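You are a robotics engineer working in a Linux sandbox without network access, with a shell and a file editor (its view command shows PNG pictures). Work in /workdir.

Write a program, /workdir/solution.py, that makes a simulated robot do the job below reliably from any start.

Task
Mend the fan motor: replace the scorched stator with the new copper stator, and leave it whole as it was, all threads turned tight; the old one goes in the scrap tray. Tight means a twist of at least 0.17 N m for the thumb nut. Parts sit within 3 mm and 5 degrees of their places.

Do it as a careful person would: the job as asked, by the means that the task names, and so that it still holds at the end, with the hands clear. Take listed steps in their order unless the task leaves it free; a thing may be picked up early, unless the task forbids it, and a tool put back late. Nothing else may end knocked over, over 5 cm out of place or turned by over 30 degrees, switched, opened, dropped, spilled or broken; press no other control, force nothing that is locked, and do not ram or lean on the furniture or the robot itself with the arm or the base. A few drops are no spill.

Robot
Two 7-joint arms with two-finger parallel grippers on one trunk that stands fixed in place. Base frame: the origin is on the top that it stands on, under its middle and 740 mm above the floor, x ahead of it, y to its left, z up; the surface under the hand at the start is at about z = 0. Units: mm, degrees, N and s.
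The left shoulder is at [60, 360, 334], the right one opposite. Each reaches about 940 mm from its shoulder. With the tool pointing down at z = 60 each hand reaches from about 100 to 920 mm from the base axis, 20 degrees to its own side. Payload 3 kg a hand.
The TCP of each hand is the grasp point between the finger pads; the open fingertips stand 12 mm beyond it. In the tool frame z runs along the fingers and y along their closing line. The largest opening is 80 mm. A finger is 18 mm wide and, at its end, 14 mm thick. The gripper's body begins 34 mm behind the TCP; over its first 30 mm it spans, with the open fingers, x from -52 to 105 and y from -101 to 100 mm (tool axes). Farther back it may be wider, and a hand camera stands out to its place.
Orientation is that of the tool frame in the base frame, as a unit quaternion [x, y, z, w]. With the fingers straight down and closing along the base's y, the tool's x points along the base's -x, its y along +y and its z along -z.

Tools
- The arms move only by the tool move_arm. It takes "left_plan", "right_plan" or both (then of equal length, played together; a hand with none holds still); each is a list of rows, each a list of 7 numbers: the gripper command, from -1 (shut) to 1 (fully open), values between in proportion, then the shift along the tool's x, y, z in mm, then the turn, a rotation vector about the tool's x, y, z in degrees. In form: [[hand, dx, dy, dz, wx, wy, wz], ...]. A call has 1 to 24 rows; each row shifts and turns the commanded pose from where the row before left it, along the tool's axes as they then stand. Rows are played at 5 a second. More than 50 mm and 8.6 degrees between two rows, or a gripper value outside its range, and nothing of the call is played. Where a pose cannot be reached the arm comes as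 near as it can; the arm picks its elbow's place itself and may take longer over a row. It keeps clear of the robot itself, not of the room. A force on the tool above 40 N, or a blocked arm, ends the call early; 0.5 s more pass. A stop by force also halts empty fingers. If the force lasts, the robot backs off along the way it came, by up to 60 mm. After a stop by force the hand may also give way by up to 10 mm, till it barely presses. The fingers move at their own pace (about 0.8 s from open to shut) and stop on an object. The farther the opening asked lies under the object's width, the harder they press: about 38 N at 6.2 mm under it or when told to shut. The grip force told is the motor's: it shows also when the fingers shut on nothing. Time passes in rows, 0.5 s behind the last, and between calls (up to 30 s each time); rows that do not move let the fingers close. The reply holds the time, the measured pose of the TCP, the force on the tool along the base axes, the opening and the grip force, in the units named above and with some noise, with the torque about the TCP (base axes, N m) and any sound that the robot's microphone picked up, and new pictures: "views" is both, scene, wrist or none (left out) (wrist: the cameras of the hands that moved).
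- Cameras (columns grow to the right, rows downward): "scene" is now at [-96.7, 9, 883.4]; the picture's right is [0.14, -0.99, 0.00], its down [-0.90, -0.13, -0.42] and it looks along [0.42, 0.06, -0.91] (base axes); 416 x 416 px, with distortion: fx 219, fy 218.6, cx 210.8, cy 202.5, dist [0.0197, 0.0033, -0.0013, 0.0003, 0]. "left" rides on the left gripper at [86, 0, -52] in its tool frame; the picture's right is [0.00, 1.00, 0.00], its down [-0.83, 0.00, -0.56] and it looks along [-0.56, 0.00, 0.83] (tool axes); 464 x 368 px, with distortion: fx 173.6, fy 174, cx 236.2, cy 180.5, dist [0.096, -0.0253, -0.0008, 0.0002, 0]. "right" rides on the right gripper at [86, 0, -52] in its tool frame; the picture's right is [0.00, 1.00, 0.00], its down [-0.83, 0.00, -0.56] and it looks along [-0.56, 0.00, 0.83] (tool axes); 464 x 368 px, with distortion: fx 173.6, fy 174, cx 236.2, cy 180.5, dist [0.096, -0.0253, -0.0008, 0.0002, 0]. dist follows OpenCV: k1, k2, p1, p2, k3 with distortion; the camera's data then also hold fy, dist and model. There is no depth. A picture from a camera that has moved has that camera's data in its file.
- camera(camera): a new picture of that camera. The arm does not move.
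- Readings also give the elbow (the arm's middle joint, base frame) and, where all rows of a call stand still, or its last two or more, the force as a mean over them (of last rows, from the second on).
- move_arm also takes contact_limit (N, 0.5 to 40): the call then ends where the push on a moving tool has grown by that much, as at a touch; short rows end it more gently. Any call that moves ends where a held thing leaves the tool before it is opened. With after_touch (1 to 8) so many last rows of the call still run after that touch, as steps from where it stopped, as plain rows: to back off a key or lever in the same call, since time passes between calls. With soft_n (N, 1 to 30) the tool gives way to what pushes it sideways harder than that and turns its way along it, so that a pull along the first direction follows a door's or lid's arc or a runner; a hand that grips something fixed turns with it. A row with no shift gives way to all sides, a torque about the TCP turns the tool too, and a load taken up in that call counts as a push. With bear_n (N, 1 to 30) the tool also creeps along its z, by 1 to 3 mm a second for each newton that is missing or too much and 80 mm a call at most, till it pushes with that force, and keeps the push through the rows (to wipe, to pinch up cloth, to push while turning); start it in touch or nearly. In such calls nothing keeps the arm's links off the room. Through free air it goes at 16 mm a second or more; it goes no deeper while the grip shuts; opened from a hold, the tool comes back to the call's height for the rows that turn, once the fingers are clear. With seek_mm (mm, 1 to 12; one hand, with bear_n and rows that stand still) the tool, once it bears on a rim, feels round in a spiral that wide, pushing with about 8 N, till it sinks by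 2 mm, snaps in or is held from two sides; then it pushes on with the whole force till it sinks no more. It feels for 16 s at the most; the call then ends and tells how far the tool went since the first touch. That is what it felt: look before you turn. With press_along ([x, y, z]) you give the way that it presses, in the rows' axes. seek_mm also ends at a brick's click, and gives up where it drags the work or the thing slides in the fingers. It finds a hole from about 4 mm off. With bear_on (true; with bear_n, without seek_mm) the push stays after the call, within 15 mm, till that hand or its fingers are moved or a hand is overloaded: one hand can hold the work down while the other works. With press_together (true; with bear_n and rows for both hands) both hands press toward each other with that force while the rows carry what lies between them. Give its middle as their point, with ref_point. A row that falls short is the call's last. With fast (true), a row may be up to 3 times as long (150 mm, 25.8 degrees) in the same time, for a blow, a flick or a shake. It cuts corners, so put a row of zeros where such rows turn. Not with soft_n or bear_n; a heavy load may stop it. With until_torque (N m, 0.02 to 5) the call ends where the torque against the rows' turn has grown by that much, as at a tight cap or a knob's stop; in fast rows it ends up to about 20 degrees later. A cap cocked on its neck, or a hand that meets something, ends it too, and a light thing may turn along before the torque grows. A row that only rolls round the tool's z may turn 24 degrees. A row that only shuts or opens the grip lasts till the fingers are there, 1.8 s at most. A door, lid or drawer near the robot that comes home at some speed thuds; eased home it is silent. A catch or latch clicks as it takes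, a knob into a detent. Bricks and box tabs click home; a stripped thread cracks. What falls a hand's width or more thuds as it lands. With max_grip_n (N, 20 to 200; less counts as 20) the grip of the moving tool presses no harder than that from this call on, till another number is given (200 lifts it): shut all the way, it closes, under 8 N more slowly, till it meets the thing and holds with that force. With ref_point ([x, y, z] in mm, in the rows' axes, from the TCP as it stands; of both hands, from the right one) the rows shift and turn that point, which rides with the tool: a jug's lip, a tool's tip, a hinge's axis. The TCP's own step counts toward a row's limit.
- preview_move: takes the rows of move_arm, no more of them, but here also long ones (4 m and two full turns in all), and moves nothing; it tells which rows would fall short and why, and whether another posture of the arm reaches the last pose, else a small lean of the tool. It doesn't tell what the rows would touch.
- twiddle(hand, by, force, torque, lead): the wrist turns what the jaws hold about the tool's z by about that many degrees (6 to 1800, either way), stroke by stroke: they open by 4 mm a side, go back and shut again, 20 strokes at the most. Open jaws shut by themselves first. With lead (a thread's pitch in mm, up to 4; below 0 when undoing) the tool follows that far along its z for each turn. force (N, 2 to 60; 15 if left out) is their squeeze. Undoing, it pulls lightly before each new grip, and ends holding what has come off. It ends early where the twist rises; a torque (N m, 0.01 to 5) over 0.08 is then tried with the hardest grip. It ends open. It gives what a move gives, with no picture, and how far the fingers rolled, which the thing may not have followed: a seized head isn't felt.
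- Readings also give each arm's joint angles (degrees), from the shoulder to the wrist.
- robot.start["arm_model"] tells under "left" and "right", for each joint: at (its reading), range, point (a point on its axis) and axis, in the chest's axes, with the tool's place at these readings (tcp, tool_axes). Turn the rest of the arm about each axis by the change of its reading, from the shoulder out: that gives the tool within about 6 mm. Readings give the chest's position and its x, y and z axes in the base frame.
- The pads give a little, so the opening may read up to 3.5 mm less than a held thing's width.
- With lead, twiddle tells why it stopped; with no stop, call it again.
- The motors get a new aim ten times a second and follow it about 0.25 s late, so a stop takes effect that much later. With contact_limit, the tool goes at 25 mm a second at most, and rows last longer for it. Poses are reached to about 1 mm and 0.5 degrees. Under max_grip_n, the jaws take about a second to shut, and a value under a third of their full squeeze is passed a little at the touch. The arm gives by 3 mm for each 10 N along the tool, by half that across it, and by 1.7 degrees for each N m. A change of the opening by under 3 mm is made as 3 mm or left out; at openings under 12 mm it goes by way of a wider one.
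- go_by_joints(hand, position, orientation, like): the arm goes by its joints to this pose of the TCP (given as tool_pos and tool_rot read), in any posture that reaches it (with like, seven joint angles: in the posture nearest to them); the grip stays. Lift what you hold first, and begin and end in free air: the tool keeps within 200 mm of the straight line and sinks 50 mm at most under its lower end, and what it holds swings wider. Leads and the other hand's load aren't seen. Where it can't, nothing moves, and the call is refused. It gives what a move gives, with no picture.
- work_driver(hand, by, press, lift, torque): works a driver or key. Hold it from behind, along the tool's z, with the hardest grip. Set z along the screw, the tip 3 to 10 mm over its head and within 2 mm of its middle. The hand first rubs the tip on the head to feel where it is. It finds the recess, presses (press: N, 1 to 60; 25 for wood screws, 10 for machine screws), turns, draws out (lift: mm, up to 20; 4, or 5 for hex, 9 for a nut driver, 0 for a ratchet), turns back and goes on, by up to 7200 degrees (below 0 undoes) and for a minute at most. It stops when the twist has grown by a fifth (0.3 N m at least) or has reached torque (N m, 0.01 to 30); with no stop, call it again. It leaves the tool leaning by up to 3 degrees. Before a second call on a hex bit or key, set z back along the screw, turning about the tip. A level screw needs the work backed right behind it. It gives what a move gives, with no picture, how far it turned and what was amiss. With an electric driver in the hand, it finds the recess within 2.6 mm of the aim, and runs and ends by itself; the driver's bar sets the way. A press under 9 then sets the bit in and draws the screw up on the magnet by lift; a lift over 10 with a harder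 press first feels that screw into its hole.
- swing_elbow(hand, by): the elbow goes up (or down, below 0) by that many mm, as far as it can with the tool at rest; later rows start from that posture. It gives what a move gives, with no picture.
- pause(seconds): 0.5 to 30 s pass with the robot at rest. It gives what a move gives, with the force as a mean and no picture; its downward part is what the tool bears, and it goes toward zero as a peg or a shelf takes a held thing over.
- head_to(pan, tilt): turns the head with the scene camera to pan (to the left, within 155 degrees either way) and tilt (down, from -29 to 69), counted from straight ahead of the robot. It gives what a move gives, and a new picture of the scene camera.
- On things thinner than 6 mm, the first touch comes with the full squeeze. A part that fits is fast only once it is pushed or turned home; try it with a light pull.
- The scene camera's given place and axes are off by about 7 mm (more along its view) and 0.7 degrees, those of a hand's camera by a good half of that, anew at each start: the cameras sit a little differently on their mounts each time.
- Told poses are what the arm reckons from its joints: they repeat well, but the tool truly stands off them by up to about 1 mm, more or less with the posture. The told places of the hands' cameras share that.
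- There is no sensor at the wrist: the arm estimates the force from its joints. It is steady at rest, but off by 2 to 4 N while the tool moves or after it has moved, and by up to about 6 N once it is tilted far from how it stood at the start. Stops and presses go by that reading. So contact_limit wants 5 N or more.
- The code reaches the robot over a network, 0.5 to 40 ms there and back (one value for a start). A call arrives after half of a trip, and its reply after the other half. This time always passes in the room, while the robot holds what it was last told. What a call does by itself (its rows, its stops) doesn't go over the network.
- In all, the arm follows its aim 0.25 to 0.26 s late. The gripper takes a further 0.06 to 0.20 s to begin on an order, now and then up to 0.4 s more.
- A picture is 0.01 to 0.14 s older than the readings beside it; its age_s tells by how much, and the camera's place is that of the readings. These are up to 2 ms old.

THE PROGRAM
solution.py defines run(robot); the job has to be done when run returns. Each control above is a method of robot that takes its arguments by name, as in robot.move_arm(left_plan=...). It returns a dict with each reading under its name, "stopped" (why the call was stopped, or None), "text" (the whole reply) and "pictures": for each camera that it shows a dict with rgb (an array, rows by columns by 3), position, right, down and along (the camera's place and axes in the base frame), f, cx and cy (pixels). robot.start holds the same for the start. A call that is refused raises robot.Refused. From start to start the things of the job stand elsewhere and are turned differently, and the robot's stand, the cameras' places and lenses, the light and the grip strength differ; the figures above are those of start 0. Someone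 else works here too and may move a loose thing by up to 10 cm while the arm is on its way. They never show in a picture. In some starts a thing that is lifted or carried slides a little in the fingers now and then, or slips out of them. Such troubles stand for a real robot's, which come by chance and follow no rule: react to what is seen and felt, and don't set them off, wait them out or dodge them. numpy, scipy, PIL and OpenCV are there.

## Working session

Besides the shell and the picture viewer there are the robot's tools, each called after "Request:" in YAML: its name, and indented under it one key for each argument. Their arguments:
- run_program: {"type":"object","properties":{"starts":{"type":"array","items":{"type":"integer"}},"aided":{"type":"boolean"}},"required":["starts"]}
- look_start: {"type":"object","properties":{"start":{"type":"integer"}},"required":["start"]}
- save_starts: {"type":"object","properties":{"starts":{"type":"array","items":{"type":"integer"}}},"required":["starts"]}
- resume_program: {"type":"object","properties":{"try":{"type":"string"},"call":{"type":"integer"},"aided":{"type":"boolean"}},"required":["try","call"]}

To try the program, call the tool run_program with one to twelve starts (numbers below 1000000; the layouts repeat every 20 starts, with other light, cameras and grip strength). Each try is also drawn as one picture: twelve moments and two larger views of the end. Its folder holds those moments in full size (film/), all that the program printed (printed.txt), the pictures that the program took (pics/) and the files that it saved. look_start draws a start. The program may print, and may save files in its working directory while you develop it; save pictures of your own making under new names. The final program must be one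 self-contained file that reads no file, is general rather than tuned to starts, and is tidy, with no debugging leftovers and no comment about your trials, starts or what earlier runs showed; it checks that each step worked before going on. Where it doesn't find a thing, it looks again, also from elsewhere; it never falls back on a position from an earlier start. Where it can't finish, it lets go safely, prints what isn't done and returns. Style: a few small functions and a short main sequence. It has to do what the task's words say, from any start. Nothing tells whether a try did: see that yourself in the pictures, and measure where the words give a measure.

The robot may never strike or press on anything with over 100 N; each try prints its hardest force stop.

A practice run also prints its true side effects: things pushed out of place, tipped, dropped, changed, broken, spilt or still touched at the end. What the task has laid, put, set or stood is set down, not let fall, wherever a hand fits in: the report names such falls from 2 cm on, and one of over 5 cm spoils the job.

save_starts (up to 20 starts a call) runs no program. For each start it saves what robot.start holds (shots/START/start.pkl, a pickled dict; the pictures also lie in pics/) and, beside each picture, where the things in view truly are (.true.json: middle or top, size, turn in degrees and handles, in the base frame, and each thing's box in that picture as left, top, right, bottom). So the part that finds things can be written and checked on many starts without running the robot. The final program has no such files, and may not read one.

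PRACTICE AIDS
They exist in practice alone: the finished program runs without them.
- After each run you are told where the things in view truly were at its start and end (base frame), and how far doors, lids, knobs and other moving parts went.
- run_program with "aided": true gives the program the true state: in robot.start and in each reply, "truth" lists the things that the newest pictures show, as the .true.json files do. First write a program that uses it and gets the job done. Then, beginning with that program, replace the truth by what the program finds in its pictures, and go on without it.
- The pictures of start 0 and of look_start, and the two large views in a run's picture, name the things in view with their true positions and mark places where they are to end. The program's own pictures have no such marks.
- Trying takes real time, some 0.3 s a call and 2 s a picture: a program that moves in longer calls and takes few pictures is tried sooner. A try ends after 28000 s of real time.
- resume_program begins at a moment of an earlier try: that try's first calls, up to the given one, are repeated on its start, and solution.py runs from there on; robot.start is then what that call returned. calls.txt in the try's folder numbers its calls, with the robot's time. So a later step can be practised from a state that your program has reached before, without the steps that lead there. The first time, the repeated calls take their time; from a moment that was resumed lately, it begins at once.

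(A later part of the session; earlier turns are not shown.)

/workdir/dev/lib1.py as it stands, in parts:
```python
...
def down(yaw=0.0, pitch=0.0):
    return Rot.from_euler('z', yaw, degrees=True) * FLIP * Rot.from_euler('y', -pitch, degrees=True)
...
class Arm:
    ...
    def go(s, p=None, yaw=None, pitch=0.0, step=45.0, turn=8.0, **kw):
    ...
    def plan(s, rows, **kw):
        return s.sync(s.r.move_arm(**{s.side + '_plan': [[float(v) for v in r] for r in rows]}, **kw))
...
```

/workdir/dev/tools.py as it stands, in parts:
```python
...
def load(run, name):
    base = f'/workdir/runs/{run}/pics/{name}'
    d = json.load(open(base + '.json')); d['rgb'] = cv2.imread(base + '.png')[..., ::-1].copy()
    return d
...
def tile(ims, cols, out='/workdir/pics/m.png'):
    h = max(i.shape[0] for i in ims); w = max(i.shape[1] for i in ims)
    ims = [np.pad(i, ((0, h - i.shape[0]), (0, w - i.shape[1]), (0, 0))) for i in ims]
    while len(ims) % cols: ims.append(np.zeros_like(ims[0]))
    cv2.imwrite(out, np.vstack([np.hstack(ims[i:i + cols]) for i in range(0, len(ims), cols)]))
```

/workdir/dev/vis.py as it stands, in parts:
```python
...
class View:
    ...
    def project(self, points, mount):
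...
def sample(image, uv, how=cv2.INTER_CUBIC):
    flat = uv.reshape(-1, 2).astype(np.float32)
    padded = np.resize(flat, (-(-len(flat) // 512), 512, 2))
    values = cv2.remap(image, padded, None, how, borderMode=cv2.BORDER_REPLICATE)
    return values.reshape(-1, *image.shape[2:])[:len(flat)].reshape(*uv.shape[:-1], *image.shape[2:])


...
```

```bash
cd /workdir && cat dev/vis.py && cat dev/dims.py && cat dev/tools.py dev/layouts.py dev/mont.py; nproc; free -g
```

```text
from collections import namedtuple
import cv2
import numpy as np
from scipy.optimize import least_squares
from scipy.spatial.transform import Rotation as Rot

# An upright prism with rounded corners; a hollow one is a hole, of which only the mouth is seen.
Prism = namedtuple("Prism", "length width corner z0 z1 x hollow", defaults=(0.0, False))


def disc(diameter, z0, z1, x=0.0, hollow=False):
    return Prism(diameter, diameter, diameter / 2, z0, z1, x, hollow)


def outline(prism, spacing):
    """Points round a prism, with their outward normals (2D)."""
    a, b, r = prism.length / 2 - prism.corner, prism.width / 2 - prism.corner, prism.corner
    points, normals = [], []
    for k, (sx, sy) in enumerate(((1, 1), (-1, 1), (-1, -1), (1, -1))):
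        n = max(int(1.6 * r / spacing), 3 if a + b == 0 else int(r > 1))
        turn = (k + (np.arange(n) + 0.5) / max(n, 1)) * np.pi / 2
        arc = np.c_[np.cos(turn), np.sin(turn)]
        start, end = np.array([sx * a, sy * b]), np.array([-sy * a, sx * b])
        out = np.array([np.cos((k + 1) * np.pi / 2), np.sin((k + 1) * np.pi / 2)])
        m = int(np.linalg.norm(end - start) / spacing)
        points += [start + r * arc, start + r * out + np.outer((np.arange(m) + 0.5) / max(m, 1), end - start)]
        normals += [arc, np.tile(out, (m, 1))]
    return np.vstack(points) + (prism.x, 0), np.vstack(normals)


def inside(prism, p):
    q = np.abs(p[..., :2] - (prism.x, 0)) - (prism.length / 2 - prism.corner, prism.width / 2 - prism.corner)
    gap = np.linalg.norm(np.maximum(q, 0), axis=-1) + np.minimum(q.max(-1), 0) - prism.corner
    skin = -0.2 if prism.hollow else 0.2
    return (gap < -skin) & (p[..., 2] > prism.z0 + skin) & (p[..., 2] < prism.z1 - skin)


def seen_edges(shape, eye, spacing=3.0):
    """Points and directions of the edges that an eye (in the shape's frame) sees."""
    points, ways = [], []
    for prism in shape:
        xy, normal = outline(prism, spacing)
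        for z in (prism.z1,) if prism.hollow else (prism.z0, prism.z1):
            points.append(np.c_[xy, np.full(len(xy), z)])
            ways.append(np.c_[-normal[:, 1], normal[:, 0], np.zeros(len(xy))])
        if not prism.hollow:
            xy = outline(prism, 0.4)[0]
            to, ahead = xy - eye[:2], np.array([prism.x, 0]) - eye[:2]
            bearing = np.arctan2(to @ (-ahead[1], ahead[0]), to @ ahead)
            z = np.arange(prism.z0 + spacing / 2, prism.z1 - 1, spacing)
            for k in (bearing.argmin(), bearing.argmax()) if np.ptp(bearing) < 2.5 else ():
                points.append(np.c_[np.tile(xy[k], (len(z), 1)), z])
                ways.append(np.tile((0.0, 0.0, 1.0), (len(z), 1)))
    points, ways = np.vstack(points), np.vstack(ways)
    sight = (eye - points) / np.linalg.norm(eye - points, axis=1, keepdims=True)
    ray = points[:, None] + sight[:, None] * np.r_[1:12, 12:110:2.5][:, None]
    filled = np.zeros(ray.shape[:2], bool)
    for prism in shape:
        filled = filled & ~inside(prism, ray) if prism.hollow else filled | inside(prism, ray)
    clear = ~filled.any(1)
    return points[clear], ways[clear]


class View:
    def __init__(self, picture):
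        self.rgb = picture["rgb"]
        self.place = np.array(picture["position"], float)
        self.axes = Rot.from_matrix(np.c_[picture["right"], picture["down"], picture["along"]])
        self.focal = np.array([picture["f"], picture.get("fy", picture["f"])])
        self.middle = np.array([picture["cx"], picture["cy"]])
        self.dist = np.array(picture.get("dist", np.zeros(5)), float)
        self.free = np.ones(self.rgb.shape[:2], np.uint8)
        rgb = cv2.GaussianBlur(self.rgb.astype(np.float32), (0, 0), 0.6)
        r, g, b = np.moveaxis(rgb, 2, 0)
        tones = np.dstack([(r + g + b) / 3, r - b, (r + b) / 2 - g])
        self.level = cv2.GaussianBlur(tones[..., 0], (0, 0), 4) + 25
        self.slope = [cv2.Scharr(tones, -1, dx, 1 - dx) / 32 for dx in (1, 0)]

    def eye(self, mount):
        return self.place + self.axes.apply(mount[:3]), self.axes * Rot.from_rotvec(mount[3:], degrees=True)

    def project(self, points, mount):
        place, axes = self.eye(mount)
        p = (points - place) @ axes.as_matrix()
        x, y = np.moveaxis(p[..., :2] / np.maximum(p[..., 2:], 1.0), -1, 0)
        k1, k2, p1, p2, k3 = self.dist
        rr = np.minimum(x * x + y * y, 3.0)
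        scale = 1 + rr * (k1 + rr * (k2 + rr * k3))
        u = x * scale + 2 * p1 * x * y + p2 * (rr + 2 * x * x)
        v = y * scale + 2 * p2 * x * y + p1 * (rr + 2 * y * y)
        return np.stack([u, v], -1) * self.focal + self.middle

    def edge_strength(self, uv, normal):
        across = sample(self.slope[0], uv) * normal[..., :1] + sample(self.slope[1], uv) * normal[..., 1:]
        return np.linalg.norm(across, axis=-1) / sample(self.level, uv)


def sample(image, uv, how=cv2.INTER_CUBIC):
    flat = uv.reshape(-1, 2).astype(np.float32)
    padded = np.resize(flat, (-(-len(flat) // 512), 512, 2))
    values = cv2.remap(image, padded, None, how, borderMode=cv2.BORDER_REPLICATE)
    return values.reshape(-1, *image.shape[2:])[:len(flat)].reshape(*uv.shape[:-1], *image.shape[2:])


def placed(points, pose):
    """pose: x, y, z, yaw and two lean angles"""
    return pose[:3] + attitude(pose).apply(points)


def attitude(pose):
    return Rot.from_euler("ZYX", pose[3:], degrees=True)


def visible(view, mount, shape, pose, spacing=3.0):
    eye = attitude(pose).inv().apply(view.eye(mount)[0] - pose[:3])
    points, ways = seen_edges(shape, eye, spacing)
    uv = view.project(placed(points, pose), mount)
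    along = view.project(placed(points + 0.1 * ways, pose), mount) - uv
    normal = along[:, ::-1] * (1, -1) / np.maximum(np.linalg.norm(along, axis=1, keepdims=True), 1e-9)
    h, w = view.free.shape
    ok = (uv > 4).all(1) & (uv < (w - 5, h - 5)).all(1) & (sample(view.free, uv, cv2.INTER_NEAREST) > 0)
    return points[ok], uv[ok], normal[ok]


def match(view, uv, normal, reach):
    """For each point, the way along its normal to the best edge nearby, and a weight."""
    steps = np.arange(-reach - 0.5, reach + 0.6, 0.5)
    s = view.edge_strength(uv[:, None] + steps[:, None] * normal[:, None], normal[:, None])
    peak = (s[:, 1:-1] >= s[:, :-2]) & (s[:, 1:-1] > s[:, 2:])
    merit = peak * np.sqrt(s[:, 1:-1]) * np.exp(-0.5 * (steps[1:-1] / reach) ** 2)
    k, rows = merit.argmax(1) + 1, np.arange(len(uv))
    before, top, after = s[rows, k - 1], s[rows, k], s[rows, k + 1]
    shift = steps[k] + 0.25 * (after - before) / np.maximum(2 * top - before - after, 1e-6)
    weight = peak.any(1) * top ** 2 / (top ** 2 + 0.04 ** 2)
    return np.clip(shift, -reach - 1, reach + 1), weight
from tools import *
from vis import *
def fit_dims(obs, make, dims, free, mount, poses, fit_mount=True, reaches=(3, 2, 1.5, 1.2, 1.2), pose_free=(0, 1, 3)):
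    """obs: (view, shape name, pose key). Fits dims, mount and poses."""
    keys = list(poses)
    def unpack(x):
        d = dict(dims); d.update(zip(free, x[:len(free)])); i = len(free)
        m = x[i:i + 6] if fit_mount else mount; i += 6
        P = {}
        for k in keys:
            p = np.array(poses[k], float); p[list(pose_free)] = x[i:i + len(pose_free)]; i += len(pose_free); P[k] = p
        return d, m, P
    x = np.r_[[dims[k] for k in free], mount, np.concatenate([np.array(poses[k], float)[list(pose_free)] for k in keys])]
    x0 = x.copy()
    for reach in reaches:
        d, m, P = unpack(x); rowsJ, rowsr, rowsw = [], [], []
        for view, name, key in obs:
            shape = make(d)[name]
            pts, uv, nrm = visible(view, m, shape, P[key], 2.0)
            sh, w = match(view, uv, nrm, reach)
            J = np.zeros((len(pts), len(x)))
            # owner prism of each point
            def attach(shape):
                best = np.full(len(pts), 1e9); own = np.zeros(len(pts), int); lvl = np.zeros(len(pts)); N = np.zeros((len(pts), 2))
                for i, pr in enumerate(shape):
                    q = np.abs(pts[:, :2] - (pr.x, 0)) - (pr.length / 2 - pr.corner, pr.width / 2 - pr.corner)
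                    g = np.abs(np.linalg.norm(np.maximum(q, 0), axis=-1) + np.minimum(q.max(-1), 0) - pr.corner) + np.maximum(0, np.maximum(pr.z0 - pts[:, 2], pts[:, 2] - pr.z1))
                    b = g < best - 1e-6; best[b] = g[b]; own[b] = i
                return own
            own = attach(shape)
            for j in range(len(x)):
                y = x.copy(); y[j] += 0.05; d2, m2, P2 = unpack(y); p2 = pts.copy()
                if j < len(free):
                    for i, (a, b) in enumerate(zip(shape, make(d2)[name])):
                        if a == b: continue
                        s = own == i; q = pts[s] - (a.x, 0, 0)
                        core = np.clip(q[:, :2], (-(a.length / 2 - a.corner), -(a.width / 2 - a.corner)), (a.length / 2 - a.corner, a.width / 2 - a.corner))
                        out = q[:, :2] - core; n = out / np.maximum(np.linalg.norm(out, axis=1, keepdims=True), 1e-9)
                        core2 = core + np.sign(n) * ((b.length - a.length) / 2 - b.corner + a.corner, (b.width - a.width) / 2 - b.corner + a.corner)
                        p2[s, :2] = core2 + n * b.corner + (b.x, 0); p2[s, 2] = b.z0 + (q[:, 2] - a.z0) / (a.z1 - a.z0) * (b.z1 - b.z0)
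                J[:, j] = ((view.project(placed(p2, P2[key]), m2) - uv) * nrm).sum(1) / 0.05
            rowsJ.append(J); rowsr.append(sh); rowsw.append(w)
        J, r, w = np.vstack(rowsJ), np.concatenate(rowsr), np.concatenate(rowsw)
        dx = np.zeros(len(x))
        for it in range(8):
            ww = w / (1 + ((r - J @ dx) / (0.25 * reach)) ** 2)
            H = J.T @ (J * ww[:, None]) + np.eye(len(x)) * 0.3
            dx = np.linalg.solve(H, J.T @ (ww * r) + 0.3 * (x0 - x) * 0.1)
        x = x + dx
    d, m, P = unpack(x)
    sd = np.sqrt(np.diag(np.linalg.inv(H))) * 0.4
    print('rms', np.sqrt((ww * (r - J @ dx) ** 2).sum() / ww.sum()).round(2), 'mount', m.round(2), {k: v[:4].round(2).tolist() for k, v in P.items()})
    print(' '.join('%s=%.1f(%.1f)' % (k, d[k], sd[i]) for i, k in enumerate(free)))
    return d, m, P
D = dict(pl=124, pw=92, pc=2, pz=10, hw=66, hc=1, hz=39, iw=57, lz=35, rw=52, bd=18, bz=24, bi=9, fl=112, fw=14, fz=18, sx=48, hex=10.5, hexz=88, sd=6, sz=104,
         sw=56, sc=5, s0=35, s1=59, wd=50, wz=66, wi=35, fan=44, f0=69, f1=71, cd=18, c0=77, c1=87, shaft=8, rz=124,
         kl=120, kw=40, kc=9, k0=88, k1=94, hub=26, hubz=107, hh=10, kh=8, legx=29, legl=8, legw=24, nd=23, n0=94, n1=108, nh=6.5, bw=70, bc=3, bh=9, body=31, b0=33, b1=61)
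def make(d):
    g = type('G', (), d)
    base = [Prism(g.pl, g.pw, g.pc, 0, g.pz), Prism(g.fl, g.fw, 0.5, g.pz, g.fz), Prism(g.hw, g.hw, g.hc, g.pz, g.hz), Prism(g.iw, g.iw, 0.5, g.lz, g.hz, 0, True), disc(g.rw, g.pz, g.lz, 0, True), disc(g.bd, g.pz, g.bz), disc(g.bi, g.pz, g.bz, 0, True)]
    for s in (-1, 1): base += [disc(g.hex, g.fz, g.hexz, s * g.sx), disc(g.sd, g.hexz, g.sz, s * g.sx)]
    st = lambda z: [disc(g.wd, 27 + z, g.s0 + z), Prism(g.sw, g.sw, g.sc, g.s0 + z, g.s1 + z), disc(g.wd, g.s1 + z, g.wz + z), disc(g.wi, 27 + z, g.wz + z, 0, True)]
    ro = lambda z: [disc(g.shaft, 18 + z, g.b0 + z), disc(g.body, g.b0 + z, g.b1 + z), disc(g.fan, g.f0 + z, g.f1 + z), disc(g.cd, g.c0 + z, g.c1 + z), disc(g.shaft, g.c1 + z, g.rz + z)]
    br = lambda z: [Prism(g.legl, g.legw, 0.5, 58 + z, g.k0 + z, s * g.legx) for s in (-1, 1)] + [Prism(g.kl, g.kw, g.kc, g.k0 + z, g.k1 + z), disc(g.hub, g.k1 + z, g.hubz + z), disc(g.hh, g.k0 + z, g.hubz + z, 0, True)] + [disc(g.kh, g.k0 + z, g.k1 + z, s * g.sx, True) for s in (-1, 1)]
    nut = lambda z, x: [disc(g.nd, g.n0 + z, g.n1 + z, x), disc(g.nh, g.n0 + z + 10, g.n1 + z, x, True)]
    block = [Prism(g.bw, g.bw, g.bc, 0, 20), disc(g.bh, 2, 20, 0, True)]
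    return dict(base=base, open=base + st(0) + ro(0), whole=base + st(0) + br(0) + ro(0) + nut(0, g.sx) + nut(0, -g.sx), stator=st(-27), block=block, parked=block + ro(-16), bracket=br(-58), nut=nut(-94, 0), rotor=ro(-18), withst=base + st(0))
def show(obs, d, m, P, cols=3, scale=4):
    tile([overlay(v, [visible(v, m, make(d)[n], P[k], 3.0)[1]], scale) for v, n, k in obs], cols)
def V(run, name):
    v = View(load(run, name)); v.free[322:] = 0
    return v
D.update(pz=15.3, hw=66.8, hz=40, iw=57.6, lz=35, rw=47.5, bd=20, bz=24, bi=8, fl=112, fw=18, fz=21, hex=10.3)
_make = make
def make(d):
    o = _make(d); g = type('G', (), d)
    for k in ('base', 'open', 'whole', 'withst'):
        o[k] = [o[k][0]] + [Prism(g.fl / 2 - 33, g.fw, 0.5, g.pz, g.fz, s * (g.fl / 4 + 16.5)) for s in (-1, 1)] + o[k][2:]
    return o
import json, sys, numpy as np, cv2
sys.path.insert(0, '/workdir/dev')
def load(run, name):
    base = f'/workdir/runs/{run}/pics/{name}'
    d = json.load(open(base + '.json')); d['rgb'] = cv2.imread(base + '.png')[..., ::-1].copy()
    return d
def overlay(view, uvs, scale=4, margin=12, box=None, gain=1.5, text=''):
    uv = np.vstack(uvs)
    x0, y0, x1, y1 = box or (*np.maximum(uv.min(0) - margin, 0).astype(int), *(uv.max(0) + margin).astype(int))
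    im = np.clip(view.rgb[y0:y1, x0:x1, ::-1] * gain, 0, 255).astype(np.uint8)
    im = cv2.resize(im, None, fx=scale, fy=scale, interpolation=cv2.INTER_CUBIC)
    for k, u in enumerate(uvs):
        for p in u: cv2.circle(im, tuple(np.round((p - (x0, y0) + 0.5) * scale - 0.5).astype(int)), 1, [(0, 255, 0), (0, 0, 255), (255, 0, 255)][k % 3], -1)
    cv2.putText(im, text, (3, 12), 0, 0.45, (0, 255, 255), 1)
    return im
def tile(ims, cols, out='/workdir/pics/m.png'):
    h = max(i.shape[0] for i in ims); w = max(i.shape[1] for i in ims)
    ims = [np.pad(i, ((0, h - i.shape[0]), (0, w - i.shape[1]), (0, 0))) for i in ims]
    while len(ims) % cols: ims.append(np.zeros_like(ims[0]))
    cv2.imwrite(out, np.vstack([np.hstack(ims[i:i + cols]) for i in range(0, len(ims), cols)]))
import json, numpy as np
def layout(s):
    d=json.load(open(f'/workdir/shots/{s}/pics/000_scene.true.json'))
    o={}
    for t in d['things']:
        n={'motor base':'motor','copper stator':'stator','scrap':'tray','scrap tray':'tray','rotor block':'block','fan motor leaflet':'leaf','primary coil':'coil'}.get(t['name'])
        if n and not (n=='coil' and n in o): o[n]=(*t.get('centre',t.get('top'))[:2],t['yaw'])
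    return o
if __name__=='__main__':
  for s in range(20):
    o=layout(s); line=f'{s:2d} '
    for n in('motor','stator','tray','block'):
        if n not in o: line+=f'{n} ?  '; continue
        x,y,w=o[n]
        line+=f'{n[:2]}({x:.0f},{y:.0f}) L{np.hypot(x-60,y-360):.0f} R{np.hypot(x-60,y+360):.0f} | '
    x,y,w=o['leaf']; n=np.array([np.cos(np.radians(w+90)),np.sin(np.radians(w+90))])
    line+=' leafgap '+' '.join('%d'%((np.array([x,y])-o[k][:2])@n-96.5) for k in('motor','stator','block') if k in o)
    print(line)
import sys, numpy as np, cv2
# mont.py out scale cols rot180 [crop x0,y0,x1,y1] files
out, sc, cols, rot = sys.argv[1], float(sys.argv[2]), int(sys.argv[3]), int(sys.argv[4])
fs = sys.argv[5:]
crop = None
if ',' in fs[0]:
    crop = [int(v) for v in fs[0].split(',')]; fs = fs[1:]
ims = []
for f in fs:
    im = cv2.imread(f)
    if crop: im = im[crop[1]:crop[3], crop[0]:crop[2]]
    if rot: im = im[::-1, ::-1]
    im = cv2.resize(im, None, fx=sc, fy=sc, interpolation=cv2.INTER_CUBIC)
    cv2.putText(im, f.split('/')[-1][:-4], (3, 12), 0, 0.4, (0, 255, 255), 1)
    ims.append(im)
h = max(i.shape[0] for i in ims); w = max(i.shape[1] for i in ims)
ims = [np.pad(i, ((0, h - i.shape[0]), (0, w - i.shape[1]), (0, 0))) for i in ims]
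while len(ims) % cols: ims.append(np.zeros_like(ims[0]))
cv2.imwrite(out, np.vstack([np.hstack(ims[i:i + cols]) for i in range(0, len(ims), cols)]))
2
               total        used        free      shared  buff/cache   available
Mem:               3           0           3           0           0           3
Swap:              0           0           0
```

View /workdir/start0/pics/000_scene.png

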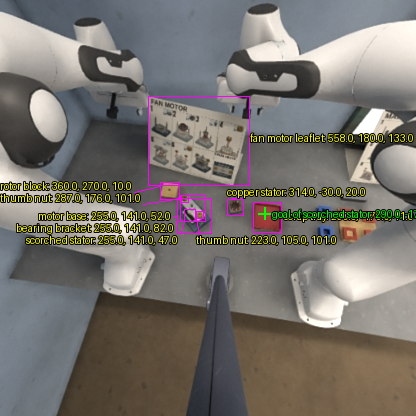

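```bash
cd /workdir && python3 dev/layouts.py && cat shots/0/pics/000_scene.true.json | python3 -c "
import json,sys
d=json.load(sys.stdin)
print(d.keys())
for t in d['things']: print(t)
" && ls runs/015_start*/pics | head -50; for i in 2 5 8 9 10 12 14; do echo "--- e$i"; wc -l dev/e$i.py; done
```

```text
 0 mo(255,141) L293 R538 | st(314,-30) L465 R416 | tr(290,-170) L578 R298 | bl(360,270) L313 R698 |  leafgap 195 107 114
 1 mo(325,-93) L525 R376 | st(164,-1) L376 R374 | tr(170,-135) L507 R250 | bl(310,270) L266 R678 |  leafgap 143 301 145
 2 mo(329,26) L429 R470 | st(203,-127) L508 R273 | tr(240,-270) L655 R201 | bl(310,170) L314 R586 |  leafgap 95 229 106
 3 mo(328,31) L424 R474 | st(190,109) L283 R487 | tr(112,-154) L517 R212 | bl(310,220) L287 R632 |  leafgap 108 247 129
 4 mo(350,82) L402 R529 | st(195,81) L310 R461 | tr(187,-114) L491 R277 | bl(360,270) L313 R698 |  leafgap 113 268 94
 5 mo(150,51) L322 R421 | st(298,-19) L448 R416 | tr(290,-170) L578 R298 | bl(360,270) L313 R698 |  leafgap 332 183 126
 6 mo(321,120) L355 R546 | st(328,-43) L484 R415 | tr(290,-170) L578 R298 | bl(360,270) L313 R698 |  leafgap 161 154 122
 7 mo(188,139) L255 R515 | st(295,-67) L487 R376 | tr(152,-163) L531 R217 | bl(360,170) L355 R609 |  leafgap 308 171 143
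 8 mo(180,77) L307 R453 | st(393,-25) L509 R472 | tr(261,-87) L490 R339 | bl(360,270) L313 R698 |  leafgap 350 132 180
 9 mo(326,-10) L456 R440 | st(160,-42) L414 R333 | tr(240,-220) L607 R228 | bl(310,220) L287 R632 |  leafgap 132 296 160
10 mo(166,67) L312 R440 | st(324,26) L426 R468 | tr(290,-170) L578 R298 | bl(360,270) L313 R698 |  leafgap 257 94 101
11 mo(310,105) L357 R528 | st(184,-38) L417 R345 | tr(153,123) L255 R492 | bl(310,320) L253 R724 |  leafgap 119 237 130
12 mo(357,27) L446 R488 | st(137,230) L151 R595 | tr(290,-170) L578 R298 | bl(360,270) L313 R698 |  leafgap 156 383 161
13 mo(247,115) L308 R510 | st(142,-125) L492 R249 | tr(296,-106) L522 R347 | bl(360,270) L313 R698 |  leafgap 212 365 70
14 mo(154,110) L267 R479 | st(295,-182) L591 R295 | tr(149,-122) L490 R254 | bl(360,170) L355 R609 |  leafgap 303 167 96
15 mo(200,91) L303 R472 | st(416,62) L464 R552 | tr(283,-85) L498 R354 | block ?   leafgap 287 69
16 mo(372,55) L436 R519 | st(136,179) L196 R544 | tr(186,35) L349 R415 | bl(360,270) L313 R698 |  leafgap 143 367 136
17 mo(317,25) L422 R463 | st(161,-116) L487 R264 | tr(290,-170) L578 R298 | bl(360,270) L313 R698 |  leafgap 155 293 142
18 mo(229,136) L281 R524 | st(417,77) L456 R564 | tr(290,-70) L488 R370 | bl(360,370) L300 R789 |  leafgap 266 73 156
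19 mo(47,167) L193 R527 | st(144,1) L369 R371 | tr(240,-120) L513 R300 | bl(310,320) L253 R724 |  leafgap 357 266 89
dict_keys(['time_s', 'things'])
{'name': 'motor base', 'centre': [255.0, 141.0, 52.0], 'size': [124.0, 92.0, 104.0], 'yaw': -132.0, 'tilt': 0, 'foot_top_z': [0.0, 104.0], 'box': [177, 198, 211, 233]}
{'name': 'copper stator', 'centre': [314.0, -30.0, 20.0], 'size': [56.0, 56.0, 40.0], 'yaw': 19.0, 'tilt': 0, 'foot_top_z': [0.0, 40.0], 'box': [227, 199, 243, 215]}
{'name': 'bearing bracket', 'centre': [255.0, 141.0, 82.0], 'size': [120.0, 40.0, 49.0], 'yaw': -132.0, 'tilt': 0, 'foot_top_z': [58.0, 107.0], 'box': [180, 195, 205, 221]}
{'name': 'thumb nut', 'centre': [287.0, 176.0, 101.0], 'size': [24.0, 24.0, 14.0], 'yaw': -132.0, 'tilt': 0, 'foot_top_z': [94.0, 108.0], 'box': [181, 195, 188, 202]}
{'name': 'thumb nut', 'centre': [223.0, 105.0, 101.0], 'size': [24.0, 24.0, 14.0], 'yaw': -132.0, 'tilt': 0, 'foot_top_z': [94.0, 108.0], 'box': [196, 211, 203, 218]}
{'name': 'scorched stator', 'centre': [255.0, 141.0, 47.0], 'size': [56.0, 56.0, 40.0], 'yaw': -132.0, 'tilt': 0, 'foot_top_z': [27.0, 67.0], 'box': [184, 209, 195, 221]}
{'name': 'scrap', 'top': [290.0, -170.0, 4.0], 'size': [109.0, 109.0], 'yaw': -90.0}
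{'name': 'fan motor leaflet', 'centre': [558.0, 180.0, 133.0], 'size': [420.0, 193.0, 265.0], 'yaw': -100.0, 'tilt': 0, 'foot_top_z': [0.0, 265.0], 'box': [148, 96, 249, 185]}
{'name': 'rotor block', 'centre': [360.0, 270.0, 10.0], 'size': [70.0, 70.0, 20.0], 'yaw': -90.0, 'tilt': 0, 'foot_top_z': [0.0, 20.0], 'box': [160, 182, 179, 199]}
{'name': 'scrap tray', 'centre': [290.0, -170.0, 11.0], 'size': [115.0, 115.0, 22.0], 'yaw': -90.0, 'tilt': 0, 'foot_top_z': [0.0, 22.0], 'box': [253, 202, 281, 232]}
runs/015_start0/pics:
000_left.json
000_left.png
000_right.json
000_right.png
000_scene.json
000_scene.png
008_right.json
008_right.png
011_right.json
011_right.png
013_right.json
013_right.png
017_right.json
017_right.png
020_right.json
020_right.png
022_right.json
022_right.png
024_right.json
024_right.png
026_right.json
026_right.png
029_right.json
029_right.png
033_right.json
033_right.png
037_right.json
037_right.png
039_right.json
039_right.png
041_right.json
041_right.png
046_right.json
046_right.png
048_right.json
048_right.png
050_right.json
050_right.png
052_right.json
052_right.png
055_right.json
055_right.png
057_right.json
057_right.png
062_right.json
062_right.png
065_right.json
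065_right.png
067_right.json
--- e2
27 dev/e2.py
--- e5
20 dev/e5.py
--- e8
20 dev/e8.py
--- e9
16 dev/e9.py
--- e10
18 dev/e10.py
--- e12
7 dev/e12.py
--- e14
9 dev/e14.py
```

```bash
cd /workdir && for i in 4 5 6 7 8 9 10 13 14; do echo "--- e$i"; cat dev/e$i.py; done
```

```text
--- e4
def run(robot):
    L = Arm(robot, 'left'); A = Arm(robot, 'right')
    A.say('start')
    A.go([221, 102, 150], 90)
    A.go([200, -10, 150], 90); A.go([200, -10, 25], 90); A.say()
    A.go([200, -10, 5], contact_limit=6, views='wrist'); A.say('down')
    A.grip(40); A.go([200, -10, 60], views='wrist'); truth(robot, 'right', ['nut'])
    A.go([200, -10, 160]); A.go([286, 175, 160], 200); A.go([286, 175, 108.5], step=20); A.go([286, 175, 108.5]); A.say('nut2')
    robot.sync = None
    z = 108.5
    t0 = time.time()
    A.go([286, 175, z], 0, turn=8)
    for k in range(11):
        A.grip(0, max_grip_n=200 if k == 0 else 25); A.say('shut')
        A.plan([[-1, 0, 0, -0.0667, 0, 0, -24]] * 10); z += 0.667; A.say('turned')
        if k >= 8:
            A.go(A.p + [0, 0, 5], contact_limit=6); A.say('pull')
            if not A.last['stopped']: break
        A.grip(34)
        A.plan([[A.g, 0, 0, 0, 0, 0, 24]] * 10); A.go([286, 175, z]); 
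        if k % 3 == 0: truth(robot, 'right', ['nut', 'base'])
    print('real', time.time() - t0)
    truth(robot, 'right', ['nut', 'base'])
--- e5
def run(robot):
    L = Arm(robot, 'left'); A = Arm(robot, 'right')
    A.go([286, 174, 150], views='wrist'); A.go([286, 174, 150], 90)
    A.go([200, -55, 150], 90); A.go([200, -55, 22], 90)
    A.go([200, -55, 5], contact_limit=6); A.say('down')
    A.grip(60); A.go([200, -55, 170])
    M = np.array([255, 140, 0.])
    L.go([300, 380, 260], -131 + 0, 0)
    A.go(M + [0, 0, 170], 49, views='wrist')
    A.go(M + [0, 0, 97], step=20); A.go(M + [0, 0, 97], views='wrist'); A.grip(0, max_grip_n=200, views='wrist'); A.say('bracket')
    A.go(M + [0, 0, 120], step=5, views='wrist'); A.say()
    A.go(M + [0, 0, 150], step=5, views='wrist'); A.say()
    A.go(M + [0, 0, 190], views='wrist'); truth(robot, 'right', ['brac', 'base', 'rotor'])
    # side views with the left camera
    L.cam_to(M + [0, 0, 130], 230, -41, 40); L.say('L')
    L.go([300, 400, 300], -41, 0)
    A.go([370, 45, 190], 0); A.go([370, 45, 50]); A.go([370, 45, 30], contact_limit=6); A.say('bracket down')
    A.grip(60, views='wrist'); A.go([370, 45, 170]); truth(robot, 'right', ['brac', 'base', 'rotor'])
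    for yaw, pitch, dist in ((49, 0, 150), (139, 0, 150), (139, -34, 170), (139, 30, 170), (49, 30, 170)):
        A.cam_to(M + [0, 0, 90], dist, yaw, pitch)
--- e6
def run(robot):
    L = Arm(robot, 'left'); A = Arm(robot, 'right')
    L.go([380, 560, 330], -40, 0); reset(L, [380, 560, 330], 0)
    M = np.array([255, 139.5, 0.]); B = np.array([360, 270, 0.])
    A.say('begin'); A.go(A.p + [0, 0, 90], A.yaw, A.pitch); reset(A, M + [0, 0, 250], 139); A.go(M + [0, 0, 190], 139); A.grip(30)
    A.go(M + [0, 0, 112], step=20); A.go(M + [0, 0, 112], views='wrist'); A.grip(0, max_grip_n=200, views='wrist'); A.say('rotor')
    A.go(M + [0, 0, 150], step=8, views='wrist'); A.say()
    A.go(M + [0, 0, 215], step=10, views='wrist'); truth(robot, 'right', ['collar', 'base', 'rotor'])
    A.go(B + [0, 0, 215], 90); A.go(B + [0, 0, 150], 90, views='wrist')
    A.go(B + [0, 0, 120], 90); A.go(B + [0, 0, 120], 90, views='wrist'); A.say()
    A.go(B + [0, 0, 85], contact_limit=6, views='wrist'); A.say('in block')
    A.grip(30, views='wrist'); A.go(B + [0, 0, 170], views='wrist'); truth(robot, 'right', ['collar', 'base', 'rotor'])
    A.grip(80)
    A.go(M + [0, 0, 170], 49, views='wrist'); A.go(M + [0, 0, 70], step=20, contact_limit=10); A.go(M + [0, 0, 56], contact_limit=6, views='wrist'); A.say('stator')
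    A.grip(0, views='wrist'); A.say()
    A.go(M + [0, 0, 80], step=8, views='wrist'); A.say()
    A.go(M + [0, 0, 160], step=10, views='wrist'); truth(robot, 'right', ['base', 'stator'])
    T = np.array([290, -170, 0.])
    A.go(T + [0, 0, 160], 0); A.go(T + [0, 0, 50], 0); A.say();  A.go(T + [0, 0, 20], contact_limit=6); A.say('tray')
    A.grip(80); A.go(T + [0, 0, 170], views='wrist'); truth(robot, 'right', ['base', 'stator'])
    for yaw, pitch, dist in ((49, 0, 160), (139, 0, 160), (139, -34, 190), (139, 20, 160), (49, 20, 160)):
        A.cam_to(M + [0, 0, 50], dist, yaw, pitch)
    A.go([314, -30, 200], 49, 0)
--- e7
def run(robot):
    L = Arm(robot, 'left'); A = Arm(robot, 'right')
    M = np.array([255, 140, 0.]); B = np.array([359, 270, 0.]); S = np.array([314, -30, 0.])
    reset(A, M + [0, 0, 240], 49)
    u = np.array([np.cos(np.radians(49)), np.sin(np.radians(49)), 0])
    for off in (0, 5, 8, 11, -8):
        A.go(M - off * u + [0, 0, 75], 49, step=25); A.go(M - off * u + [0, 0, 70], 49)
        A.go(M - off * u + [0, 0, 44], contact_limit=7); A.say('off %d' % off)
        A.go(A.p + [0, 0, 15])
    A.go(M + [0, 0, 150]); A.go(S + [0, 0, 150], 19); A.go(S + [0, 0, 100], views='wrist'); A.go(S + [0, 0, 34], step=20); A.go(S + [0, 0, 34]); A.grip(0, views='wrist'); A.say('grip')
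    for z in (55, 90, 160):
        A.go(S + [0, 0, z], step=10); A.say(); truth(robot, 'right', ['copper'])
    A.go(M + [0, 0, 160], 49); A.say(); truth(robot, 'right', ['copper', 'base'])
    A.go(M + [0, 0, 80], step=20); A.go(M + [0, 0, 80], views='wrist'); A.say(); truth(robot, 'right', ['copper', 'base'])
    A.go(M + [0, 0, 55], contact_limit=7, views='wrist'); A.say('in'); truth(robot, 'right', ['copper', 'base'])
    A.grip(80); A.go(M + [0, 0, 170], step=20); truth(robot, 'right', ['copper', 'base'])
--- e8
def run(robot):
    L = Arm(robot, 'left'); A = Arm(robot, 'right')
    M = np.array([255, 140, 0.]); B = np.array([358.3, 270, 0.]); K = np.array([370, 45, 0.]); N = np.array([200, -10, 0.])
    u = np.array([np.cos(np.radians(49)), np.sin(np.radians(49)), 0])
    A.grip(30); A.go(B + [0, 0, 170], 90); A.go(B + [0, 0, 130], views='wrist'); A.go(B + [0, 0, 95], step=20); A.go(B + [0, 0, 95]); A.grip(0, views='wrist'); A.say('rotor')
    A.go(B + [0, 0, 215], step=15); A.go(M + [0, 0, 215], 139, views='wrist'); truth(robot, 'right', ['rotor', 'base'])
    A.go(M + [0, 0, 170], step=20); A.go(M + [0, 0, 170], views='wrist'); A.go(M + [0, 0, 100], contact_limit=7); A.say('rotor in'); truth(robot, 'right', ['rotor', 'base'])
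    A.grip(60); A.go(M + [0, 0, 170]); A.go(K + [0, 0, 170], 0); A.go(K + [0, 0, 100], views='wrist'); A.go(K + [0, 0, 37], step=20); A.go(K + [0, 0, 37]); A.grip(0, views='wrist'); A.say('bracket')
    A.go(K + [0, 0, 180], step=20); A.go(M + [0, 0, 180], 49, views='wrist'); A.go(M + [0, 0, 140], step=20); A.go(M + [0, 0, 140], views='wrist'); truth(robot, 'right', ['rotor', 'base', 'brack'])
    A.go(M + [0, 0, 90], contact_limit=7); A.say('bracket on'); truth(robot, 'right', ['rotor', 'base', 'brack'])
    A.grip(60); A.go(M + [0, 0, 170]); A.grip(40)
    A.go(N + [0, 0, 170], 90); A.go(N + [0, 0, 70], views='wrist'); A.go(N + [0, 0, 14], step=20); A.go(N + [0, 0, 14]); A.grip(0, views='wrist'); A.say('nut')
    P = M - 48 * u
    A.go(N + [0, 0, 150]); A.go(P + [0, 0, 150], 229); A.go(P + [0, 0, 126], step=20); A.go(P + [0, 0, 126], views='wrist')
    A.go(P + [0, 0, 105], contact_limit=6); A.say('nut on'); truth(robot, 'right', ['nut', 'base', 'brack'])
    for k in range(3):
        A.plan([[-1, 0, 0, 0.0667, 0, 0, 24]] * 10, bear_n=4); A.say('turned'); truth(robot, 'right', ['nut'])
        z = A.p[2]
        A.grip(34); A.plan([[A.g, 0, 0, 0, 0, 0, -24]] * 10); A.go(P + [0, 0, z], 229); A.grip(0); A.say('shut')
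    A.go(A.p + [0, 0, 5], contact_limit=7); A.say('pull'); truth(robot, 'right', ['nut', 'base'])
--- e9
def tr(robot):
    rep = robot.camera(camera='right')
    print('      ', [(t['name'][:5], t['centre'], t['yaw']) for t in rep['truth'] if 'centre' in t and t['centre'][2] > 30 and t['name'][:5] in ('thumb', 'motor', 'beari')])
def run(robot):
    A = Arm(robot, 'right')
    P = np.array([223.4, 103.2, 0]); z = 112.8
    for k in range(9):
        A.grip(34); z -= 0.667
        n = int(np.ceil((229 - A.yaw) / 24))
        if n > 0: A.plan([[A.g, 0, 0, 0, 0, 0, -(229 - A.yaw) / n]] * n)
        A.go(P + [0, 0, z], 229); A.grip(0); A.say('shut')
        A.plan([[-1, 0, 0, 0.0667, 0, 0, 24]] * 10, until_torque=0.2); A.say('turned'); tr(robot)
        if A.last['stopped']: break
    for T in (0.2, 0.25, 0.3, 0.4, 0.6, 1.0):
        A.grip(34); A.go(P + [0, 0, z], 150); A.grip(0); A.sync(robot.pause(seconds=0.5)); A.say('shut')
        A.plan([[-1, 0, 0, 0.0, 0, 0, 3]] * 24, until_torque=T); A.say('T %.2f' % T); A.sync(robot.pause(seconds=0.5)); A.say('  rest'); tr(robot)
--- e10
def tr(robot):
    rep = robot.camera(camera='right')
    o = [(t['name'][:5], t['centre'], t['yaw']) for t in rep['truth'] if 'centre' in t and t['centre'][2] > 30 and t['name'][:5] in ('thumb', 'motor', 'beari')]
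    print('      ', o)
    return o
def run(robot):
    A = Arm(robot, 'right')
    P = np.array([222.6, 103, 0]); z = 111.0
    for k in range(7):
        A.grip(34); z = max(z - 0.667, 108.5)
        n = int(np.ceil((229 - A.yaw) / 24))
        if n > 0: A.plan([[A.g, 0, 0, 0, 0, 0, -(229 - A.yaw) / n]] * n)
        A.go(P + [0, 0, z], 229); A.grip(0); A.say('shut')
        A.plan([[-1, 0, 0, 0.0667, 0, 0, 24]] * 10, until_torque=0.4); A.say('turned'); tr(robot)
        if A.last['stopped']: break
    for T in (0.4, 0.5, 0.7, 1.0):
        A.grip(34); A.go(P + [0, 0, z], 150); A.grip(0); A.sync(robot.pause(seconds=0.5)); A.say('shut')
        A.plan([[-1, 0, 0, 0.0, 0, 0, 2]] * 8, until_torque=T); A.say('T %.2f' % T); A.sync(robot.pause(seconds=0.5)); A.say('  rest'); tr(robot)
--- e13
def things(rep):
    return {t['name']: t for t in rep['truth'] if 'centre' in t}
def run(robot):
    L = Arm(robot, 'left'); A = Arm(robot, 'right')
    T = things(robot.start); T0 = dict(T)
    S = np.array(T['copper stator']['centre']) * [1, 1, 0]; M = np.array(T['motor base']['centre']) * [1, 1, 0]
    for a, s in ((L, 1), (A, -1)):
        a.go(a.p * [1, 1, 0] + [0, 0, 350]); a.go([400, 400 * s, 350])
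    if np.hypot(S[0] - 60, S[1] + 360) < 310: A = L
    bearing = np.degrees(np.arctan2(S[1] - 360 * A.sgn, S[0] - 60)); mid = bearing - 45 * A.sgn
    def look():
        T.update(things(robot.camera(camera=A.side)))
        for n, t in T.items():
            if n in T0 and n != 'copper stator' and np.linalg.norm(np.subtract(t['centre'], T0[n]['centre'])) > 5 and n != 'thumb nut':
                print('MOVED', n, T0[n]['centre'], t['centre'], T0[n]['yaw'], t['yaw'], 'at', A.last['time_s']); T0[n] = t
        return T['copper stator']
    def pick_yaw(t):
        to = np.degrees(np.arctan2(*(M - S)[1::-1]))
        c = [mid + wrap(t['yaw'] - mid, 90) + k * 90 for k in (-1, 0, 1)]
        return min(c, key=lambda y: min(abs(wrap(y - to)), 30 + abs(wrap(y - to - 180))))
    out = []
    for k in range(5):
        t = T['copper stator']; S = np.array(t['centre']) * [1, 1, 0]; yaw = pick_yaw(t)
        A.go(S + [0, 0, max(180, A.p[2])], yaw); A.go(S + [0, 0, 150]); t = look()
        for z in (90, 55):
            if np.linalg.norm(np.array(t['centre'][:2]) - S[:2]) > 3:
                print('MOVED stator', S, t['centre'], t['yaw'], 'tcp', A.p, A.last['time_s']); S = np.array(t['centre']) * [1, 1, 0]; A.go(A.p * [1, 1, 0] + [0, 0, 170]); A.go(S + [0, 0, 170], pick_yaw(t))
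            A.go(S + [0, 0, z]); t = look()
        if t['tilt'] > 5: print('tilted', t); break
        A.go(S + [0, 0, 26], step=15); A.grip(0); line = 'g%.0f' % A.last[A.side + '_grip_force']
        way = (np.array([260, 0, 0]) - S); way = way / np.linalg.norm(way) * 100
        for p in (S + [0, 0, 26], S + [0, 0, 60], S + [0, 0, 170], S + way + [0, 0, 170], S + [0, 0, 170], S + [0, 0, 45]):
            rep = A.go(p, step=25); t = look()
            d = A.R.inv().apply(np.array(t['centre']) - A.p)
            line += ' (%.0f %.0f %.0f t%d)' % (*d, t['tilt'])
            if rep['stopped'] or A.o < 40:
                print(line, rep['stopped'], t['centre'], t['yaw'], t['tilt'], A.p); A.say(); line = ''; break
        print(line)
        if A.o > 40: A.go(S + [0, 0, 15], contact_limit=7)
        A.grip(80); A.go(A.p * [1, 1, 0] + [0, 0, 180]); look()
--- e14
def run(robot):
    A = Arm(robot, 'right'); A.say()
    for k in range(12):
        rep = A.go(A.p * [0, 0, 1] + [164, 0, 10], step=10, views='wrist')
        t = [t for t in rep['truth'] if t['name'] == 'copper stator']
        if t: print(rep['time_s'], A.p, A.o, rep['right_grip_force'], np.round(A.R.inv().apply(np.array(t[0]['centre']) - A.p)), t[0]['tilt'], rep['stopped'])
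        if rep['stopped']: break
    print(rep['text'][-200:])
    robot.pause(seconds=2); truth(robot, 'right', ['copper'])
```

```bash
cd /workdir && python3 dev/mont.py pics/m.png 1.25 5 0 70,70,350,310 $(for s in $(seq 0 19); do echo shots/$s/pics/000_scene.png; done)
```

```text
(no output)
```

View /workdir/pics/m.png

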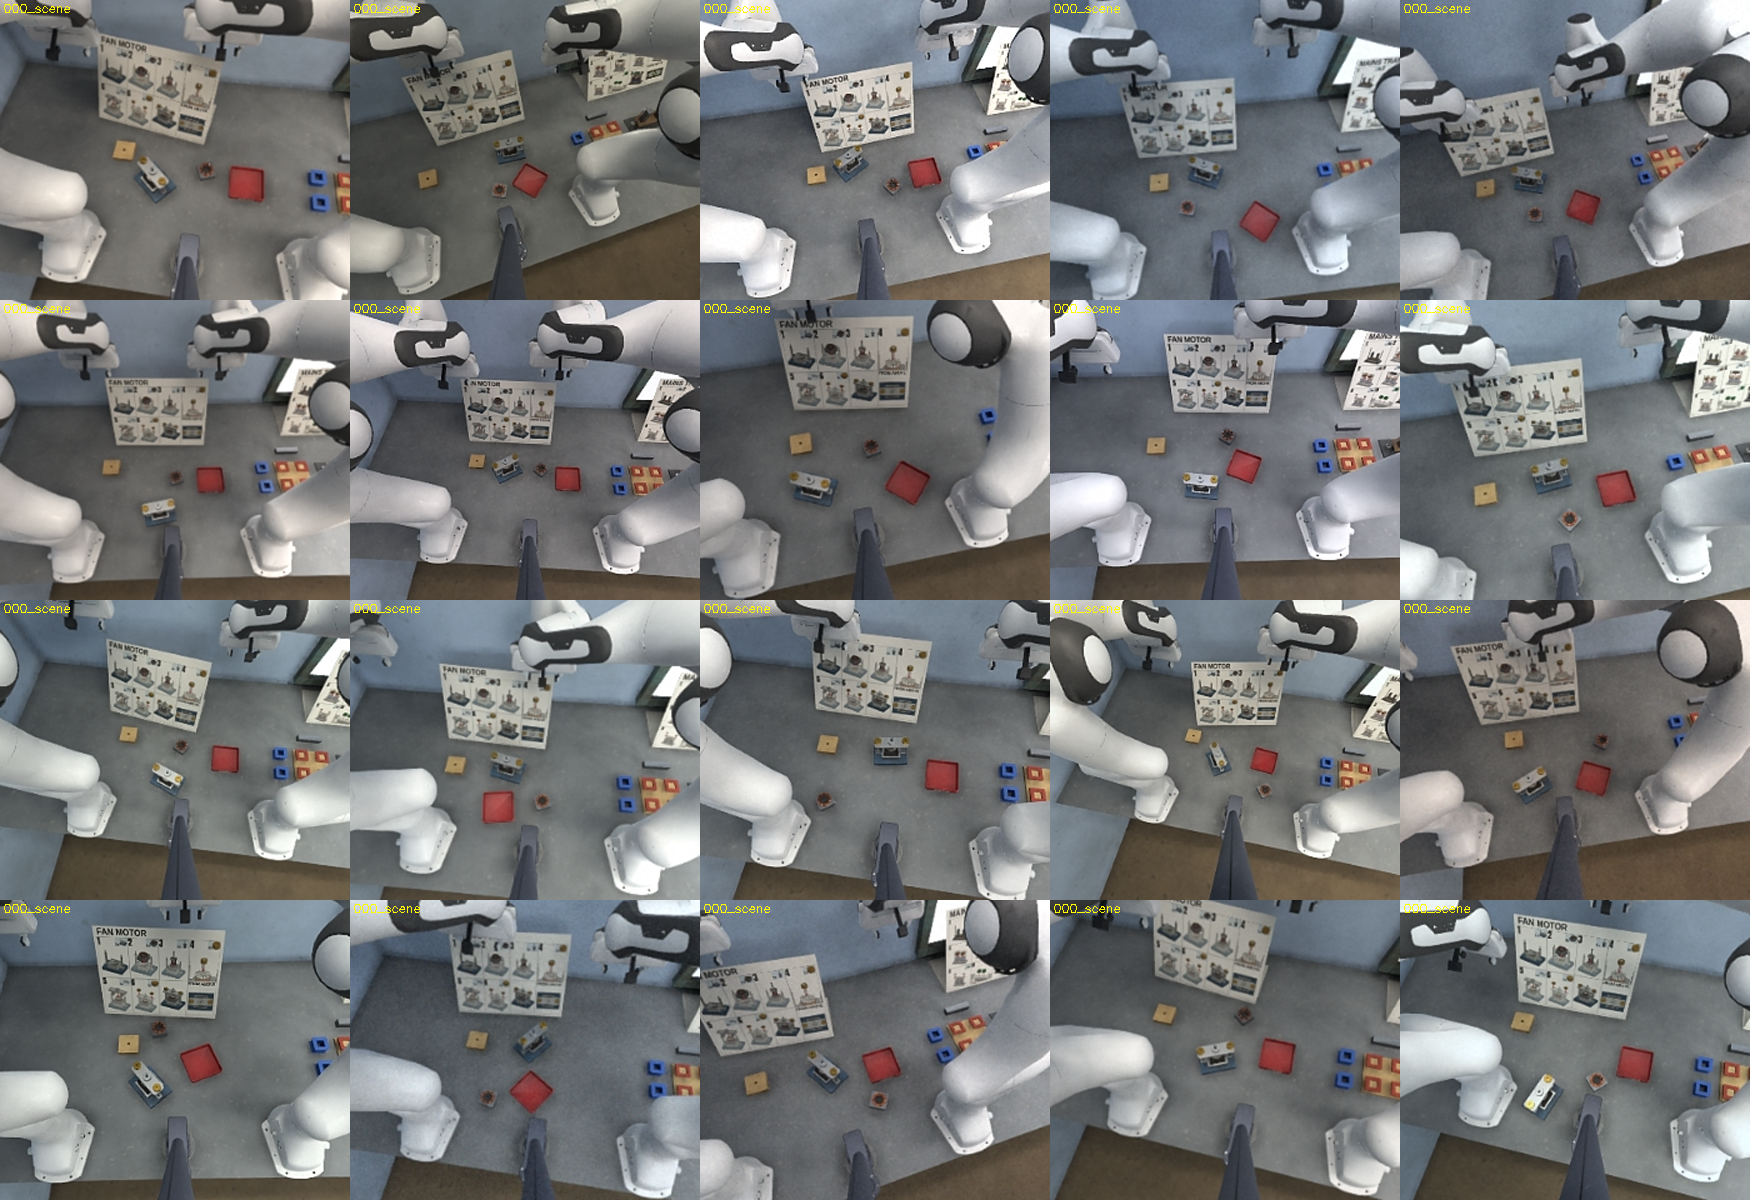

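```bash
cd /workdir && cat > dev/t3.py <<'EOF'
from tools import *
from vis import *
import pickle
ims=[]
for s in (0,2,5,7,10,15,18,19):
    st=pickle.load(open(f'/workdir/shots/{s}/start.pkl','rb'))
    v=View(st['pictures']['scene'])
    xs=np.arange(900,-150,-4.); ys=np.arange(950,-750,-4.)
    P=np.dstack(np.broadcast_arrays(xs[:,None],ys[None,:],0.))
    im=sample(v.rgb,v.project(P,np.zeros(6)))[...,::-1].copy()
    for x in range(0,900,200): cv2.line(im,(0,(900-x)//4),(425,(900-x)//4),(0,255,255),1)
    for y in range(-600,900,200): cv2.line(im,((950-y)//4,0),((950-y)//4,300),(0,255,255) if y else (0,0,255),1)
    ims.append(im)
tile(ims,4)
print(st.keys()); print({k:(v if k!='rgb' else v.shape) for k,v in st['pictures']['scene'].items()})
EOF
python3 dev/t3.py
cat > dev/e15.py <<'EOF'
def run(robot):
    A = Arm(robot, 'right')
    A.go([300, 0, 330]); P = np.array([250., 0, 200])
    def e(tag, P, yaw):
        print(tag, np.round(A.p - P, 1), np.round((A.R * down(yaw).inv()).as_rotvec(degrees=True), 2), A.last['right_contact_force'], A.last['time_s'])
    A.go(P, 30); e('first', P, 30)
    for k in range(3): A.go(P, 30); e('again', P, 30)
    for d in ([0.5, 0, 0], [0, 0.5, 0], [-1, 0, 0], [0, -1, 0], [2, 2, 0], [0, 0, -20], [0, 0, 20], [-30, 0, 0], [0, 40, 0]):
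        P = P + d
        for k in range(3): A.go(P, 30); e(str(d), P, 30)
    for k in range(3): A.plan([[1, 0, 0, 0, 0, 0, 0]]); e('still', P, 30)
    for k in range(6): A.plan([[1, 0.3, 0, 0, 0, 0, 0]]); e('0.3', P, 30)
    A.go(P, 30); e('back', P, 30)
    A.go(P - [0, 0, 30], 30, step=1.5, contact_limit=7); e('slow', P - [0, 0, 30], 30)
    A.go(P - [0, 0, 60], 30, step=1.5, contact_limit=7); e('slow', P - [0, 0, 60], 30)
    print(A.last['text'])
EOF
cat dev/lib1.py dev/e15.py > solution.py
```

```text
dict_keys(['stopped', 'text', 'time_s', 'left_tool_pos', 'left_tool_rot', 'left_contact_force', 'left_wrist_torque', 'left_opening', 'left_grip_force', 'left_joint angles', 'left_elbow', 'right_tool_pos', 'right_tool_rot', 'right_contact_force', 'right_wrist_torque', 'right_opening', 'right_grip_force', 'right_joint angles', 'right_elbow', 'chest position', 'chest axes', 'head pan, tilt', 'pictures', 'arm_model'])
{'position': array([-105.9,   13.1,  877.4]), 'right': array([ 0.2341, -0.9722,  0.    ]), 'down': array([-0.9191, -0.2213, -0.3261]), 'along': array([ 0.317 ,  0.0763, -0.9453]), 'f': 206.9, 'cx': 210.8, 'cy': 202.5, 'fy': 206.6, 'dist': array([ 0.0197,  0.0033, -0.0013,  0.0003,  0.    ]), 'model': 'radial', 'age_s': 0.026, 'rgb': (416, 416, 3)}
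```

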